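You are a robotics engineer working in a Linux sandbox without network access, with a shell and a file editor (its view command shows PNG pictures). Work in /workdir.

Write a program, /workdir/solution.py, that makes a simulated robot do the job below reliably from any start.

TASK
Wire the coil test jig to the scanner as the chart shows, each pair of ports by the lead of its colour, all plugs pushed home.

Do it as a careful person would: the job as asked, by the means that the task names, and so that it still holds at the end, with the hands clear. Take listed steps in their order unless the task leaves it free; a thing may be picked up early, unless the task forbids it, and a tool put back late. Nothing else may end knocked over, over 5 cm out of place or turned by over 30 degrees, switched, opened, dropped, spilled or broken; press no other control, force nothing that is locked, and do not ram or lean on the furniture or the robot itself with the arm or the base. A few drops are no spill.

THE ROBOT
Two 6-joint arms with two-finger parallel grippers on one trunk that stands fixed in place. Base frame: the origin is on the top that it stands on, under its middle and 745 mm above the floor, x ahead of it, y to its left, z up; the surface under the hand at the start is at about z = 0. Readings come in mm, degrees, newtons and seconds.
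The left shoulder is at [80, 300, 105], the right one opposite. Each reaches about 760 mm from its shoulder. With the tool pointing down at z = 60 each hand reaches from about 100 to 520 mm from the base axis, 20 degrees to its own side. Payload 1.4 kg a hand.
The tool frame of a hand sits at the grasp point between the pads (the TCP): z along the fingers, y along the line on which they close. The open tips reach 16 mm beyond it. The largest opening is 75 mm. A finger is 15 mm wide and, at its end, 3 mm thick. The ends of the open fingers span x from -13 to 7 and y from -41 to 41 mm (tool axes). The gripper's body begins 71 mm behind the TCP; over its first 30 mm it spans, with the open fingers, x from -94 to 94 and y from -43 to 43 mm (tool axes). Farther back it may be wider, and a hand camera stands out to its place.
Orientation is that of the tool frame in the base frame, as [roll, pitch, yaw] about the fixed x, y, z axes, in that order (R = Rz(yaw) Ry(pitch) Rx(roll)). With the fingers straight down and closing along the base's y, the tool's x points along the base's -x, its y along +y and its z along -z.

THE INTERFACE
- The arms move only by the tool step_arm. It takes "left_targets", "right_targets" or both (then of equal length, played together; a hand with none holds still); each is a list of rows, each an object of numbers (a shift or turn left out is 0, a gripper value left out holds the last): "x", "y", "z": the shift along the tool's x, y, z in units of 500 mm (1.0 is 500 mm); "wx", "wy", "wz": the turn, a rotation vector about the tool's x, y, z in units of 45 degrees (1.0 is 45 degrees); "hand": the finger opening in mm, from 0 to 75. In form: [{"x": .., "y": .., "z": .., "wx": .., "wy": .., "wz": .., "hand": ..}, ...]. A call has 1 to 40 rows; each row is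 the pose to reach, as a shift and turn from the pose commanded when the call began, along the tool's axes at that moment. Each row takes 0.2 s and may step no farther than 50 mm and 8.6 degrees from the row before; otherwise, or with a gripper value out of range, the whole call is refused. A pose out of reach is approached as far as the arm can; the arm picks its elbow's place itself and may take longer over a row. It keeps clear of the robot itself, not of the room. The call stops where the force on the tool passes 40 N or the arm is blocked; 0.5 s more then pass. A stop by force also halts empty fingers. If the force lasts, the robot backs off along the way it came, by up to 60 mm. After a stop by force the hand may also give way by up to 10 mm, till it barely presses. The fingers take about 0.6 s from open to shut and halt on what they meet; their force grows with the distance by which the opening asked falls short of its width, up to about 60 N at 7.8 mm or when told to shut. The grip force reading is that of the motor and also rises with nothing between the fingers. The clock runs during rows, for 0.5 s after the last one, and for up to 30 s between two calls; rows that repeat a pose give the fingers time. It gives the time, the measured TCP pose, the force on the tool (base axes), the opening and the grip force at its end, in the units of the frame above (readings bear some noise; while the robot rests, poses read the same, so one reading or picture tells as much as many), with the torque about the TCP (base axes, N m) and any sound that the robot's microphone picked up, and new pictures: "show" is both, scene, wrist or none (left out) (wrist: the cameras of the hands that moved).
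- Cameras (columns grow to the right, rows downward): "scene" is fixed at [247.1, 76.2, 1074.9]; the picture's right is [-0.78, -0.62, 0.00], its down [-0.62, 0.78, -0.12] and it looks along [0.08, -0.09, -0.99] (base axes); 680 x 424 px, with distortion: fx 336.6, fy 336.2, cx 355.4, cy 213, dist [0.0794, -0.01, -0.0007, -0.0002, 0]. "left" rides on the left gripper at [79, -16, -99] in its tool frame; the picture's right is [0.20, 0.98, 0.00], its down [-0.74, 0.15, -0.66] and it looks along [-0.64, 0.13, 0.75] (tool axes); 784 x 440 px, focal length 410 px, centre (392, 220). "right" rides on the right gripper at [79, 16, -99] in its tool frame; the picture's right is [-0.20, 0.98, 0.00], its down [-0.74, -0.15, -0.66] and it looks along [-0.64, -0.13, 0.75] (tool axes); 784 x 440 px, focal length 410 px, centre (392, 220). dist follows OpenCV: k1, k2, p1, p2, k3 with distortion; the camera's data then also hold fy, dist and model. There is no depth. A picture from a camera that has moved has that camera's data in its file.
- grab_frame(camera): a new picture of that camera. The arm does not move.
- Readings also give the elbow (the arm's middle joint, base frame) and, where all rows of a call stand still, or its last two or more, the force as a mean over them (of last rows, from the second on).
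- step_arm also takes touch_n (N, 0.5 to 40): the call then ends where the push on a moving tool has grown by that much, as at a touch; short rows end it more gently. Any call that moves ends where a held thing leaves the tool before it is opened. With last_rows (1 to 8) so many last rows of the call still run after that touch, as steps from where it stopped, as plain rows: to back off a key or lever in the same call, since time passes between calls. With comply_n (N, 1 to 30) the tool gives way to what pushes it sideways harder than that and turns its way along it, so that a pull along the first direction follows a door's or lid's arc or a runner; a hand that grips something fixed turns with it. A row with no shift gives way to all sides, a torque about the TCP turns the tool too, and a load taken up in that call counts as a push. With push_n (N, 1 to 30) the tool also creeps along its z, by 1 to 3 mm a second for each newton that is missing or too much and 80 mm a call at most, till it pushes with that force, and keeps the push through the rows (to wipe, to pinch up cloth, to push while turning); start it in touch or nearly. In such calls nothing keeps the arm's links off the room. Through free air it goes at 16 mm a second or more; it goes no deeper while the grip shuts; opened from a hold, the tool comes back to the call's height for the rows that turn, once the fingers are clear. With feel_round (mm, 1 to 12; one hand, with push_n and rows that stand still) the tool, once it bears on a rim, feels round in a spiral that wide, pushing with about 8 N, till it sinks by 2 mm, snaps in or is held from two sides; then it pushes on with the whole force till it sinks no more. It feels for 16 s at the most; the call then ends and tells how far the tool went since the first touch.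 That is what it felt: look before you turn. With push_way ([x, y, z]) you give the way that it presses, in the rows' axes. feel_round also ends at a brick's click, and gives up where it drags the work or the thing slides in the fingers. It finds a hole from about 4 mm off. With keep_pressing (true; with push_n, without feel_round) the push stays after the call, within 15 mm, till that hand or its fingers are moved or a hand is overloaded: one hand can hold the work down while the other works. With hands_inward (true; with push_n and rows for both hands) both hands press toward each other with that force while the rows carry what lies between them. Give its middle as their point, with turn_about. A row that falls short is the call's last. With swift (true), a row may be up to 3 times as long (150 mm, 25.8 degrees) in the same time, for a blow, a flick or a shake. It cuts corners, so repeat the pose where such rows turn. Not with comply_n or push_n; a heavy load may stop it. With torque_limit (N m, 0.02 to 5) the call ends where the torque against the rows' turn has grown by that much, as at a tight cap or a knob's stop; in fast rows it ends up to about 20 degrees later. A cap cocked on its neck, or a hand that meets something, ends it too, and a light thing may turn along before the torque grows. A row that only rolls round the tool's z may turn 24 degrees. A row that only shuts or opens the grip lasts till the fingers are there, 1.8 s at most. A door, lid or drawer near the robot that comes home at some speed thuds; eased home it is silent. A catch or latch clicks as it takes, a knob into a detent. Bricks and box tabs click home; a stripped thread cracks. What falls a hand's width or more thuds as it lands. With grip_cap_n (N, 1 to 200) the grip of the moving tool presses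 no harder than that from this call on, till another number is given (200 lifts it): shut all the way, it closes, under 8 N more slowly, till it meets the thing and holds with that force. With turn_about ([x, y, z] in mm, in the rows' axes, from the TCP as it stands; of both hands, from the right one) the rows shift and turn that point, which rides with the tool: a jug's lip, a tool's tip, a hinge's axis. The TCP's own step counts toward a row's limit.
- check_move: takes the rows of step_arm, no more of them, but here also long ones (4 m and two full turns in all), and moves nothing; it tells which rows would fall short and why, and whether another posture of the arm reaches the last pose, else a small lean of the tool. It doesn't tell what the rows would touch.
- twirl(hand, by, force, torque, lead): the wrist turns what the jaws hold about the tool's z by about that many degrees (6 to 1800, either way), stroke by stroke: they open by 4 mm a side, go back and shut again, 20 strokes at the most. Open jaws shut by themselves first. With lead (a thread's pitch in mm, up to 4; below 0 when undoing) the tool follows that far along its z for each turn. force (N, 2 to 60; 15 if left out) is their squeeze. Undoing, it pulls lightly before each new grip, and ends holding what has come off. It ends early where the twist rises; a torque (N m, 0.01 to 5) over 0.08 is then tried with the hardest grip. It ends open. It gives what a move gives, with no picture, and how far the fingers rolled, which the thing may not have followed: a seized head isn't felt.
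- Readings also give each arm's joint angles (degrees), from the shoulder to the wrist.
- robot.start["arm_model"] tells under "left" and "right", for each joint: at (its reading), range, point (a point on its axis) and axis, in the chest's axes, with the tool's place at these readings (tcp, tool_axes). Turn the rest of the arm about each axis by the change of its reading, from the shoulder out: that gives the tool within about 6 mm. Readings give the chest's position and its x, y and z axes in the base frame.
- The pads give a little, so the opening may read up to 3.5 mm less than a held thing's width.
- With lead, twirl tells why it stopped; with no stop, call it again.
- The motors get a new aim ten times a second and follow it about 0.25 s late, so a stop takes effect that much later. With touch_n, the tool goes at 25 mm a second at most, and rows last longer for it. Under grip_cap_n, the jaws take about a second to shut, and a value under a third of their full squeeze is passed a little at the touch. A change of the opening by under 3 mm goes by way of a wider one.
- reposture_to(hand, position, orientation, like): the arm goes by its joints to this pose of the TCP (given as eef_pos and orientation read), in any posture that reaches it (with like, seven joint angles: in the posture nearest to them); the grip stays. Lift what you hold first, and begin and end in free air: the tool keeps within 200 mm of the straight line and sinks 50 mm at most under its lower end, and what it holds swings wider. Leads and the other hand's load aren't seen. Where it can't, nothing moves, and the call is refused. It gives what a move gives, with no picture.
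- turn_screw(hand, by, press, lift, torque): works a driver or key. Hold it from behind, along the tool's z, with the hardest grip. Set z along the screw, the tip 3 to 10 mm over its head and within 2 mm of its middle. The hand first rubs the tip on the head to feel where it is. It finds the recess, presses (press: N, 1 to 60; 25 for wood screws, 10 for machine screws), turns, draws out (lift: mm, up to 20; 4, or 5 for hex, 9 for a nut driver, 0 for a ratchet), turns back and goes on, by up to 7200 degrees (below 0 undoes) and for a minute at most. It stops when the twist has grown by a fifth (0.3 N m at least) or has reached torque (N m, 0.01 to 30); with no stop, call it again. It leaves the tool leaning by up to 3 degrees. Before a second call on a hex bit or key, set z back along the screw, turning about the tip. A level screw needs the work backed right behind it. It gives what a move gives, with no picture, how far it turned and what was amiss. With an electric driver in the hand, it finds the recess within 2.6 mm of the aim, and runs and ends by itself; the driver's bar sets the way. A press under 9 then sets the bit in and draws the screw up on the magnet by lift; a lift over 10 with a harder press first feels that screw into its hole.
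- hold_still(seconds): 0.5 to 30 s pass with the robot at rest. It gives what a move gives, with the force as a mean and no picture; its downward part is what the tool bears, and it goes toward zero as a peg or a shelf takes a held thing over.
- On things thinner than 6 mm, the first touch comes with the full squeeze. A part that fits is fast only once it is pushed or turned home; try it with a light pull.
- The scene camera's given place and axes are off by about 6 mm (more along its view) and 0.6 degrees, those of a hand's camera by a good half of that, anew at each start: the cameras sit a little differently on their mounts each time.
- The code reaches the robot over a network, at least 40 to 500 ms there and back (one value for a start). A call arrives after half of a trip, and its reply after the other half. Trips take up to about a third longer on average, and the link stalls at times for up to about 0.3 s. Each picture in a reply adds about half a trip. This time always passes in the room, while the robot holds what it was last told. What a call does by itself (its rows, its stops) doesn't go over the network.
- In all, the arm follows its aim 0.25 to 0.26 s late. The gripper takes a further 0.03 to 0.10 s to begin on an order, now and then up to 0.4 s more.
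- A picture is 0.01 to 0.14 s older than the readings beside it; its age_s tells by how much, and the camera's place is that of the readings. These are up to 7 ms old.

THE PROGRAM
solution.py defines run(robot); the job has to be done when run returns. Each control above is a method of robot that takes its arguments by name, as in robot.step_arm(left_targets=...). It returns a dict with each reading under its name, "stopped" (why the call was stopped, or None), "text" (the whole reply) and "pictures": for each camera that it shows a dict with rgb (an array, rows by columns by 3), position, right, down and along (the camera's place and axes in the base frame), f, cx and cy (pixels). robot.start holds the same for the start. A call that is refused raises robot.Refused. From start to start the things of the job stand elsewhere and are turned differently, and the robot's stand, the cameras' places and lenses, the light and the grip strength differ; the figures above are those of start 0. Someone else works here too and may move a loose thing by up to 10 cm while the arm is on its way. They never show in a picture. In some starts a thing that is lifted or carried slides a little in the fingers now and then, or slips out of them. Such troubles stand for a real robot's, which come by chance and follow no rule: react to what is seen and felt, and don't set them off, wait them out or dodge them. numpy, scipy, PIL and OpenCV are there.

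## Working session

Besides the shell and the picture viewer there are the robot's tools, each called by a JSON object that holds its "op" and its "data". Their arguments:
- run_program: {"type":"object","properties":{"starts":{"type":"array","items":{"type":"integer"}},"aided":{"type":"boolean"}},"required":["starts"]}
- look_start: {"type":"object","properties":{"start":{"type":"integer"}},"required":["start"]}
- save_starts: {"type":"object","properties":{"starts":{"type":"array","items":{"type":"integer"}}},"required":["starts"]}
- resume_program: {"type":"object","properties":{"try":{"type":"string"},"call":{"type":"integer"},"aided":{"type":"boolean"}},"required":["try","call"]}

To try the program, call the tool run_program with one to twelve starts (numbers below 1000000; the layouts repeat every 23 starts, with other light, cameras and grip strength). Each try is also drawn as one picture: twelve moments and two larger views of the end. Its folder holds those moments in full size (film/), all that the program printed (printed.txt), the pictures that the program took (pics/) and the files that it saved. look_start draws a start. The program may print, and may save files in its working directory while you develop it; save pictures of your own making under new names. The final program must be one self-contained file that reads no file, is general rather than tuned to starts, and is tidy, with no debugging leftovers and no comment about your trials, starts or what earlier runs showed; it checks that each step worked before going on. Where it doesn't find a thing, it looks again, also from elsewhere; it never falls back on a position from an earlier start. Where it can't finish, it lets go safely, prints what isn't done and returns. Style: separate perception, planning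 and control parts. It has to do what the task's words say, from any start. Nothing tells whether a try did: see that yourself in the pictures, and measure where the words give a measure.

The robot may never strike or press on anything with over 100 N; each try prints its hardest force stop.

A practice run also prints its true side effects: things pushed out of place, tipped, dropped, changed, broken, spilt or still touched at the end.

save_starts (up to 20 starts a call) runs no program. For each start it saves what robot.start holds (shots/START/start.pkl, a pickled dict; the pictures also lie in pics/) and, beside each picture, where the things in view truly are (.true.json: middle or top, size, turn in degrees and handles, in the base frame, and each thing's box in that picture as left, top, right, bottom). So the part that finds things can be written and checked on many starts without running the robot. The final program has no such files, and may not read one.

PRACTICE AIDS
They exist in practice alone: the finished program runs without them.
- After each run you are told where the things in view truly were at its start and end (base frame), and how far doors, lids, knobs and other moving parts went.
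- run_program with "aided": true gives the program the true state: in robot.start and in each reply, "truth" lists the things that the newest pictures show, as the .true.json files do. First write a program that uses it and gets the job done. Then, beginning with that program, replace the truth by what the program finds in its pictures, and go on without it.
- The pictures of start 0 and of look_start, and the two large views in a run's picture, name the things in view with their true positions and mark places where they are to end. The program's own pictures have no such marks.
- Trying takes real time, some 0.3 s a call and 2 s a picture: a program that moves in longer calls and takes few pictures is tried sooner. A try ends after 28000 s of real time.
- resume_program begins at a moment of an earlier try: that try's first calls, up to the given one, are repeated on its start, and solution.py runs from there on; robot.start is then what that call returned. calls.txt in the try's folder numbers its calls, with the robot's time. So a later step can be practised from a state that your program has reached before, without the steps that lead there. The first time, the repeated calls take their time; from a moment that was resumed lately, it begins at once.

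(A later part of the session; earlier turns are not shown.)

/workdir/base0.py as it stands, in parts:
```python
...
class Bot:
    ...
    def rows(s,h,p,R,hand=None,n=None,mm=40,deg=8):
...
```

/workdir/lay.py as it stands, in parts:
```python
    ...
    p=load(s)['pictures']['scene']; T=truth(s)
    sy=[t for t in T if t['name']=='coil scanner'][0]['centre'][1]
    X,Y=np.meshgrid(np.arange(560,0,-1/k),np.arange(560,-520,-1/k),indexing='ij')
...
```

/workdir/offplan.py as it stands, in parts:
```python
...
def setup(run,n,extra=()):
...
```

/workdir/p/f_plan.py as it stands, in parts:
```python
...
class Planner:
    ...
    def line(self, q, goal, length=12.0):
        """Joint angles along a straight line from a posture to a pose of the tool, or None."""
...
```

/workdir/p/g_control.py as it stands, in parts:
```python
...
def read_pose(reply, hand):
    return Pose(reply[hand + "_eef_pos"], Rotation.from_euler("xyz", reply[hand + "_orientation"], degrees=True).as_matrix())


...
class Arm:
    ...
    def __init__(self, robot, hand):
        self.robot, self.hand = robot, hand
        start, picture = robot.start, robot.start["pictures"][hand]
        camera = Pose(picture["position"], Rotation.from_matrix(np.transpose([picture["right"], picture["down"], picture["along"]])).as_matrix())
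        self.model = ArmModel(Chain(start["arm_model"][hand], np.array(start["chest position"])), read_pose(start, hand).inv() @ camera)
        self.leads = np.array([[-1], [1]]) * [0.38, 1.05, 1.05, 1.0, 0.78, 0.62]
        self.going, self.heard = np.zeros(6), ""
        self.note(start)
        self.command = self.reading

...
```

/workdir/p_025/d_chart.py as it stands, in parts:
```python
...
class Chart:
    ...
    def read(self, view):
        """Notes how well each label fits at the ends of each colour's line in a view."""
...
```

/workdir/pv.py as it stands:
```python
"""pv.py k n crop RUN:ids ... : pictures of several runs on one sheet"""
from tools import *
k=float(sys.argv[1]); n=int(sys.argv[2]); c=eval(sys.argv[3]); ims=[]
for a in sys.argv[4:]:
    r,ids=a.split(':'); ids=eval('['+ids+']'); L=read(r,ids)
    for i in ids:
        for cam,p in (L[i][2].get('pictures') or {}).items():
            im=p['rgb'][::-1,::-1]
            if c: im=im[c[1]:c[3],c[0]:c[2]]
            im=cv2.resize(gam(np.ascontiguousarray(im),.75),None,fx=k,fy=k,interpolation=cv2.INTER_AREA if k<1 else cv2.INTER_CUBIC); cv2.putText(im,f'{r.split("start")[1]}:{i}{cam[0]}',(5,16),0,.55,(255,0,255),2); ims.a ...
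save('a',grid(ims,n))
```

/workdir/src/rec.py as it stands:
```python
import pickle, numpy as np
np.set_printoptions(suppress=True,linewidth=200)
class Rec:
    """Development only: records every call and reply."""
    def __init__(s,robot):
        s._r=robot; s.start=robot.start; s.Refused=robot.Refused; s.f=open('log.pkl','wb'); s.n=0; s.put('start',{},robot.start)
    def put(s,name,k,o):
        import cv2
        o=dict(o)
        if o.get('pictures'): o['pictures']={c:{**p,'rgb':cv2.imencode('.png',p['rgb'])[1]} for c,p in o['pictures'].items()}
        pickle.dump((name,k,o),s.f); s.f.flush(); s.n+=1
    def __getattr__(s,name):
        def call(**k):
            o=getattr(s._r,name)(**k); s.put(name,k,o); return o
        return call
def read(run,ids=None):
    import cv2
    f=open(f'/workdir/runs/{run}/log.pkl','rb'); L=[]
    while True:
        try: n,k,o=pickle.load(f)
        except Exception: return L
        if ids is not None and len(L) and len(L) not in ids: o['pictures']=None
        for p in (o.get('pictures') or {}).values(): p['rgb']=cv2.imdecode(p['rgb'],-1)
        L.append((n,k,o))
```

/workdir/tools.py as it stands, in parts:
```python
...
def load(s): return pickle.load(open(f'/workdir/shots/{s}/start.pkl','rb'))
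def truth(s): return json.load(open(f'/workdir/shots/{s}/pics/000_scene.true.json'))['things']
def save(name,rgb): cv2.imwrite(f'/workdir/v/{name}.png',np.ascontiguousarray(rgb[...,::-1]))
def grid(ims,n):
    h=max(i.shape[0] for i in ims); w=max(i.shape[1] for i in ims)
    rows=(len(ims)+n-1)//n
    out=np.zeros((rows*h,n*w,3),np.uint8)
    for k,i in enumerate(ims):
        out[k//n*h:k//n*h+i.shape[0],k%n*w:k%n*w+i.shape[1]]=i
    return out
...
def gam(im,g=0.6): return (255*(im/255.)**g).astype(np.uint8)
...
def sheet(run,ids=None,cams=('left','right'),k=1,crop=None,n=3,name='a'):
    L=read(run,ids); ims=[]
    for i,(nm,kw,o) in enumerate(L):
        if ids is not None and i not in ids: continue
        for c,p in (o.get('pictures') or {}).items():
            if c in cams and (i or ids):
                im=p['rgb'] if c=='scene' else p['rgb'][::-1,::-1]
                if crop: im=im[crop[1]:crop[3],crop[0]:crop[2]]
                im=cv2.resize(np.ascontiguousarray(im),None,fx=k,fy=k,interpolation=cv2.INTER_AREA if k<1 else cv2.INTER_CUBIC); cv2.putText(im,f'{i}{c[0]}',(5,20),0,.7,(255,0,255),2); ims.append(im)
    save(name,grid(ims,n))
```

```bash
cd /workdir && export OMP_NUM_THREADS=1 && grep -l "leant" runs/*/calls.txt 2>/dev/null | head; cat > x11.py <<'E'
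from offplan import *
import glob
sc,S,V=setup('026_start0',0); rows=[]; el=[]
for f in sorted(glob.glob('runs/02[1-6]_start*/log.pkl')):
    run=f.split('/')[1]; L=read(run,[])
    for i,(n,k,o) in enumerate(L):
        if 'leant' in o.get('text',''): print(run,i,[l for l in o['text'].split('\n') if 'leant' in l],o['left_elbow'],o['right_elbow'])
        for h in ('left','right'):
            if h+'_targets' in k:
                e=o[h+'_elbow']; el.append((round(abs(e[1])),round(e[0]),round(e[2]),h[0],run,i))
                pl=S.planners[h]; T=read_pose(o,h); g=T(pl.points); g[:,1]=abs(g[:,1])
                d=np.linalg.norm(np.maximum(np.c_[g[:,0]-102,190-g[:,1],g[:,2]-10],0),axis=1); j=d.argmin()
                sh="robot's body" in o['text'] and h+' hand out of reach' in o['text']
                if d[j]<45 or sh: rows.append((round(d[j]),g[j].round().tolist(),'SHORT' if sh else '',run,i,T.p.round().tolist()))
for r in sorted(rows)[:36]: print(r)
print([r for r in rows if r[2] and r[0]>40])
seen=set()
for r in sorted(el)[::-1]:
    if (r[3],r[4]) not in seen: seen.add((r[3],r[4])); print(r)
E
python x11.py; python pv.py 0.8 3 None 026_start0:17,21,80,84,86,52
```

```text
022_start1 18 ['the right forearm leant on something, up to 6 N'] [29.0, 304.0, 363.9] [197.0, -302.1, 342.1]
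023_start1 18 ['the right forearm leant on something, up to 5 N'] [28.0, 303.9, 363.9] [198.0, -303.1, 341.1]
023_start1 19 ['the right forearm leant on something, up to 5 N'] [28.0, 303.9, 363.9] [198.0, -301.9, 340.9]
023_start1 20 ['the right forearm leant on something, up to 4 N'] [28.0, 303.9, 363.9] [198.0, -301.9, 340.9]
024_start1 18 ['the right forearm leant on something, up to 5 N'] [29.0, 303.9, 363.9] [197.0, -302.1, 342.1]
024_start1 19 ['the right forearm leant on something, up to 4 N'] [29.0, 303.9, 363.9] [197.0, -302.1, 342.1]
026_start0 64 ['the left forearm leant on something, up to 36 N'] [1.0, 464.9, 283.1] [35.9, -292.9, 364.9]
026_start0 65 ['the left forearm leant on something, up to 12 N'] [1.9, 464.0, 283.9] [35.9, -292.9, 364.9]
(13, [106.0, 210.0, 22.0], '', '021_start8', 353, [250.0, -221.0, 22.0])
(13, [107.0, 210.0, 22.0], '', '021_start8', 354, [250.0, -220.0, 22.0])
(17, [106.0, 212.0, 27.0], '', '021_start8', 352, [250.0, -221.0, 31.0])
(18, [120.0, 227.0, 12.0], '', '021_start12', 431, [133.0, 216.0, 26.0])
(19, [121.0, 228.0, 12.0], 'SHORT', '021_start12', 429, [133.0, 216.0, 26.0])
(20, [108.0, 208.0, 29.0], '', '021_start8', 351, [251.0, -222.0, 41.0])
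(24, [118.0, 207.0, 28.0], '', '021_start12', 631, [265.0, 198.0, 21.0])
(24, [118.0, 207.0, 29.0], '', '021_start12', 632, [265.0, 199.0, 21.0])
(27, [88.0, 186.0, 36.0], '', '021_start8', 496, [231.0, -147.0, 33.0])
(29, [84.0, 177.0, 36.0], '', '021_start3', 245, [231.0, -188.0, 35.0])
(29, [117.0, 205.0, 35.0], '', '021_start12', 630, [264.0, 198.0, 26.0])
(30, [124.0, 383.0, 31.0], '', '021_start12', 508, [206.0, 260.0, 22.0])
(31, [130.0, 384.0, 23.0], '', '021_start12', 509, [208.0, 260.0, 13.0])
(31, [130.0, 385.0, 23.0], '', '021_start12', 510, [208.0, 260.0, 13.0])
(32, [103.0, 161.0, 24.0], '', '025_start8', 504, [110.0, 13.0, 17.0])
(32, [103.0, 161.0, 24.0], '', '025_start8', 505, [110.0, 13.0, 17.0])
(33, [132.0, 227.0, 23.0], '', '021_start12', 440, [152.0, 232.0, 26.0])
(33, [132.0, 227.0, 23.0], '', '021_start12', 441, [152.0, 232.0, 26.0])
(34, [103.0, 162.0, 29.0], '', '025_start8', 503, [110.0, 14.0, 25.0])
(34, [125.0, 199.0, 35.0], '', '021_start8', 266, [180.0, 62.0, 24.0])
(34, [135.0, 229.0, 21.0], '', '025_start1', 216, [200.0, 73.0, 29.0])
(34, [135.0, 230.0, 20.0], '', '025_start1', 215, [200.0, 73.0, 29.0])
(35, [52.0, 158.0, 25.0], '', '024_start12', 505, [189.0, -113.0, 16.0])
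(35, [52.0, 159.0, 25.0], '', '024_start12', 504, [189.0, -114.0, 16.0])
(35, [98.0, 168.0, 37.0], '', '025_start8', 502, [108.0, 21.0, 32.0])
(35, [135.0, 233.0, 22.0], '', '021_start12', 439, [151.0, 230.0, 33.0])
(35, [137.0, 233.0, 13.0], '', '021_start12', 428, [150.0, 222.0, 28.0])
(36, [55.0, 161.0, 31.0], '', '024_start12', 503, [191.0, -114.0, 25.0])
(37, [53.0, 157.0, 27.0], '', '024_start12', 518, [189.0, -112.0, 18.0])
(37, [53.0, 157.0, 27.0], '', '024_start12', 519, [189.0, -112.0, 18.0])
(37, [130.0, 172.0, 26.0], '', '021_start8', 264, [186.0, 35.0, 15.0])
(37, [130.0, 172.0, 26.0], '', '021_start8', 265, [186.0, 35.0, 14.0])
(37, [136.0, 224.0, 23.0], '', '026_start19', 80, [156.0, -220.0, 31.0])
(37, [136.0, 225.0, 24.0], '', '026_start19', 81, [156.0, -220.0, 32.0])
(38, [55.0, 165.0, 38.0], '', '024_start12', 502, [191.0, -115.0, 35.0])
(39, [70.0, 215.0, 49.0], 'SHORT', '026_start0', 95, [215.0, 188.0, 52.0])
[(49, [89.0, 186.0, 58.0], 'SHORT', '021_start12', 302, [233.0, 192.0, 57.0]), (48, [90.0, 193.0, 58.0], 'SHORT', '021_start12', 305, [234.0, 196.0, 59.0]), (89, [126.0, 366.0, 96.0], 'SHORT', '021_start16', 474, [144.0, -362.0, 108.0]), (75, [123.0, 368.0, 82.0], 'SHORT', '021_start16', 477, [115.0, -365.0, 100.0]), (91, [127.0, 365.0, 98.0], 'SHORT', '021_start16', 483, [145.0, -360.0, 109.0]), (65, [116.0, 369.0, 73.0], 'SHORT', '021_start16', 486, [107.0, -366.0, 92.0]), (65, [116.0, 370.0, 73.0], 'SHORT', '021_start16', 487, [107.0, -367.0, 92.0]), (84, [117.0, 368.0, 93.0], 'SHORT', '021_start16', 494, [132.0, -364.0, 104.0]), (49, [115.0, 364.0, 58.0], 'SHORT', '021_start16', 497, [106.0, -361.0, 77.0]), (50, [118.0, 372.0, 57.0], 'SHORT', '021_start16', 498, [111.0, -369.0, 75.0]), (90, [125.0, 366.0, 97.0], 'SHORT', '021_start16', 505,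 [143.0, -362.0, 108.0]), (70, [119.0, 369.0, 78.0], 'SHORT', '021_start16', 508, [109.0, -366.0, 97.0]), (85, [123.0, 368.0, 93.0], 'SHORT', '021_start16', 517, [138.0, -364.0, 104.0]), (80, [133.0, 367.0, 84.0], 'SHORT', '021_start16', 520, [125.0, -364.0, 102.0]), (87, [121.0, 369.0, 95.0], 'SHORT', '021_start16', 526, [136.0, -366.0, 107.0]), (71, [120.0, 367.0, 79.0], 'SHORT', '021_start16', 529, [110.0, -364.0, 98.0]), (80, [134.0, 368.0, 84.0], 'SHORT', '021_start16', 534, [126.0, -366.0, 102.0]), (77, [128.0, 368.0, 82.0], 'SHORT', '021_start16', 537, [120.0, -366.0, 100.0]), (90, [124.0, 367.0, 97.0], 'SHORT', '021_start16', 543, [142.0, -363.0, 109.0]), (69, [118.0, 370.0, 77.0], 'SHORT', '021_start16', 546, [108.0, -366.0, 96.0]), (87, [122.0, 367.0, 95.0], 'SHORT', '021_start16', 551, [140.0, -362.0, 106.0]), (74, [123.0, 369.0, 81.0], 'SHORT', '021_start16', 554, [113.0, -366.0, 100.0]), (89, [125.0, 366.0, 96.0], 'SHORT', '021_start16', 560, [143.0, -362.0, 108.0]), (71, [122.0, 367.0, 78.0], 'SHORT', '021_start16', 563, [112.0, -364.0, 97.0]), (100, [119.0, 245.0, 108.0], 'SHORT', '024_start12', 414, [265.0, -229.0, 91.0]), (99, [119.0, 246.0, 108.0], 'SHORT', '024_start12', 417, [265.0, -229.0, 91.0]), (93, [126.0, 242.0, 100.0], 'SHORT', '024_start12', 433, [270.0, -215.0, 88.0]), (93, [126.0, 245.0, 100.0], 'SHORT', '024_start12', 436, [272.0, -222.0, 89.0]), (92, [126.0, 246.0, 99.0], 'SHORT', '024_start12', 453, [271.0, -218.0, 87.0]), (93, [126.0, 248.0, 100.0], 'SHORT', '024_start12', 456, [271.0, -222.0, 88.0]), (88, [110.0, 232.0, 98.0], 'SHORT', '024_start12', 487, [256.0, -215.0, 83.0]), (88, [110.0, 233.0, 98.0], 'SHORT', '024_start12', 490, [256.0, -215.0, 84.0]), (91, [109.0, 231.0, 101.0], 'SHORT', '024_start12', 509, [254.0, -213.0, 84.0]),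 (91, [109.0, 233.0, 101.0], 'SHORT', '024_start12', 512, [255.0, -215.0, 84.0]), (49, [69.0, 223.0, 59.0], 'SHORT', '026_start0', 32, [215.0, 196.0, 59.0]), (48, [61.0, 200.0, 58.0], 'SHORT', '026_start0', 117, [114.0, -62.0, 46.0]), (47, [61.0, 196.0, 57.0], 'SHORT', '026_start0', 120, [115.0, -59.0, 47.0]), (48, [58.0, 198.0, 58.0], 'SHORT', '026_start12', 33, [128.0, 69.0, 47.0]), (48, [60.0, 196.0, 58.0], 'SHORT', '026_start12', 36, [130.0, 66.0, 48.0])]
(477, -7, 266, 'r', '026_start12', 65)
(472, 12, 279, 'l', '026_start12', 30)
(465, 1, 283, 'l', '026_start0', 64)
(445, 18, 306, 'r', '026_start1', 77)
(443, 2, 303, 'r', '026_start0', 27)
(436, 29, 315, 'l', '026_start19', 52)
(426, -10, 312, 'l', '025_start1', 217)
(408, 19, 332, 'r', '024_start12', 502)
(407, -33, 313, 'l', '025_start3', 306)
(406, -44, 308, 'l', '024_start12', 374)
(405, -40, 311, 'l', '025_start8', 509)
(405, -44, 309, 'r', '021_start8', 351)
(403, -13, 325, 'l', '025_start12', 449)
(396, -6, 331, 'l', '024_start1', 453)
(395, -52, 310, 'l', '024_start16', 350)
(393, -35, 320, 'l', '024_start3', 339)
(390, -77, 295, 'r', '025_start1', 360)
(389, -8, 334, 'r', '025_start12', 276)
(384, -88, 288, 'r', '024_start3', 499)
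(382, -65, 307, 'r', '024_start16', 209)
(382, -74, 301, 'r', '025_start8', 175)
(373, -9, 340, 'l', '023_start1', 78)
(371, 11, 347, 'l', '021_start8', 267)
(369, -52, 321, 'r', '023_start1', 55)
(368, -53, 321, 'r', '023_start3', 56)
(367, -30, 334, 'r', '023_start12', 56)
(367, -56, 320, 'r', '022_start3', 25)
(365, -77, 305, 'r', '024_start1', 183)
(364, -32, 334, 'l', '021_start12', 209)
(363, -57, 320, 'r', '023_start16', 54)
(362, -50, 325, 'l', '023_start3', 79)
(362, -51, 324, 'r', '025_start3', 25)
(361, -29, 336, 'r', '021_start3', 260)
(361, -35, 333, 'r', '026_start19', 11)
(361, -35, 333, 'l', '026_start1', 11)
(360, -53, 324, 'l', '023_start16', 78)
(353, -25, 340, 'l', '021_start16', 455)
(349, 144, 357, 'r', '021_start16', 60)
(349, -80, 309, 'r', '022_start1', 26)
(348, -80, 309, 'l', '022_start12', 23)
(343, -32, 339, 'l', '021_start3', 126)
(341, -81, 309, 'r', '022_start16', 23)
(339, 13, 356, 'l', '022_start1', 6)
(339, 12, 356, 'l', '023_start12', 6)
(339, 12, 356, 'l', '022_start16', 6)
(338, 13, 356, 'r', '022_start12', 6)
(338, 13, 356, 'r', '021_start12', 6)
(338, 13, 356, 'l', '022_start3', 6)
```

View /workdir/v/a.png

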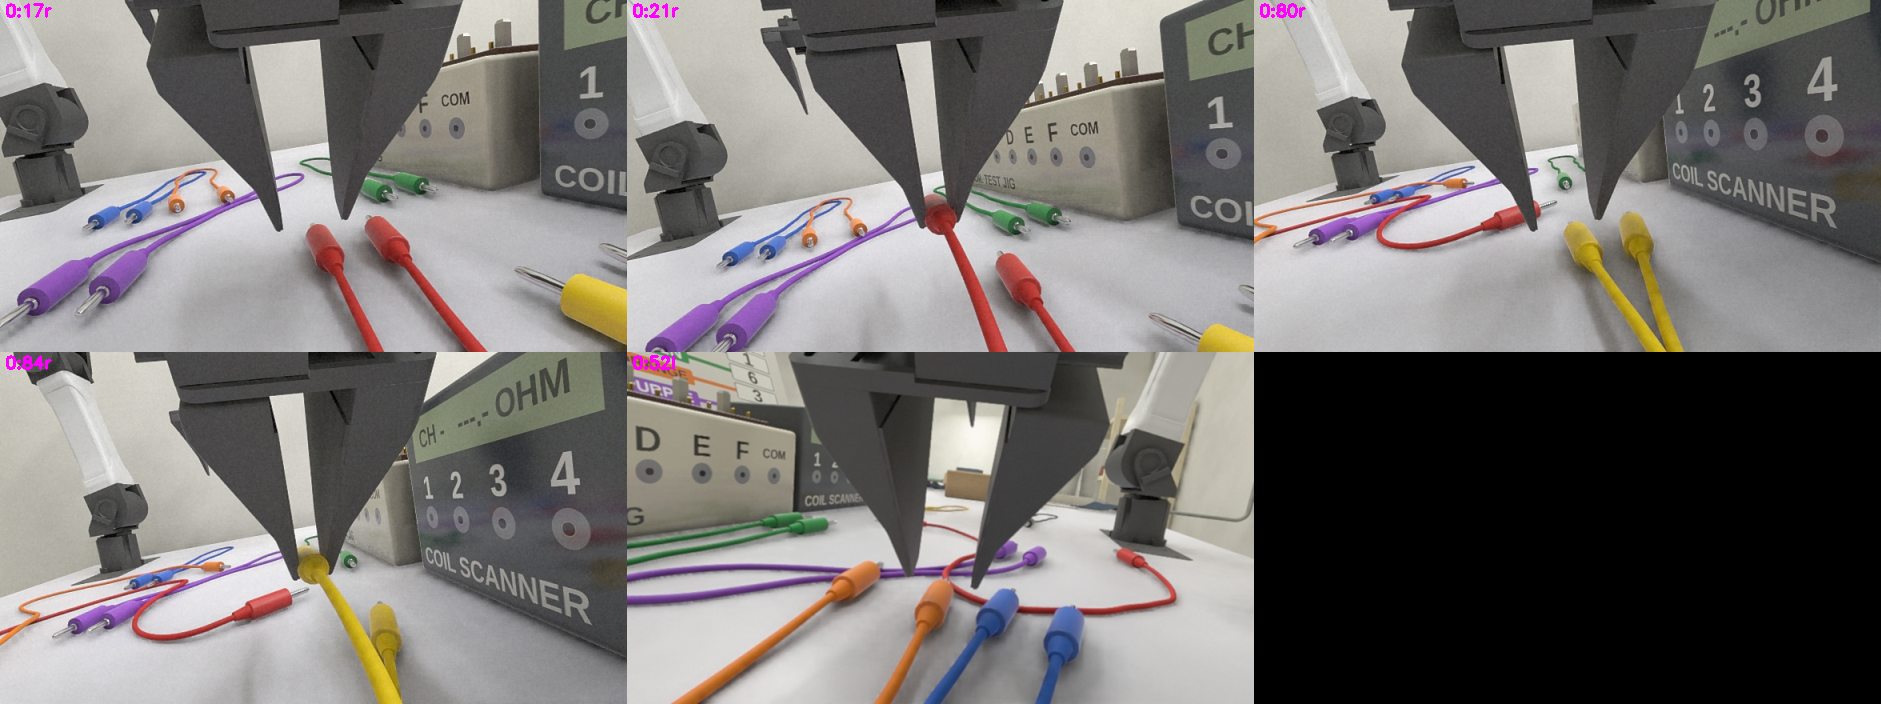

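```bash
cd /workdir && export OMP_NUM_THREADS=1 && cat > lay2.py <<'E'
from tools import *
ims=[]
k=0.24
for s in range(23):
    p=load(s)['pictures']['scene']; T=truth(s)
    sy=[t for t in T if t['name']=='coil scanner'][0]['centre'][1]
    X,Y=np.meshgrid(np.arange(700,-150,-1/k),np.arange(750,-800,-1/k),indexing='ij')
    P=np.stack([X,Y,0*X],-1).reshape(-1,3)-p['position']
    C=P@np.array([p['right'],p['down'],p['along']]).T
    px,_=cv2.projectPoints(C,np.zeros(3),np.zeros(3),np.array([[p['f'],0,p['cx']],[0,p['fy'],p['cy']],[0,0,1]]),np.array(p['dist'],float))
    px=px.reshape(*X.shape,2).astype(np.float32)
    im=gam(cv2.remap(p['rgb'],px[...,0],px[...,1],cv2.INTER_CUBIC),.8).copy()
    f=lambda x,y:(int((750-y)*k),int((700-x)*k))
    for y in (sy+670,sy-380): cv2.line(im,f(700,y),f(-150,y),(0,200,200),1)
    cv2.line(im,f(0,750),f(0,-800),(0,200,200),1)
    cv2.putText(im,f'{s} ({sy:.0f})',(3,14),0,.5,(255,0,255),2); ims.append(im)
save('a',grid(ims,5))
E
python lay2.py
```

```text
(no output)
```

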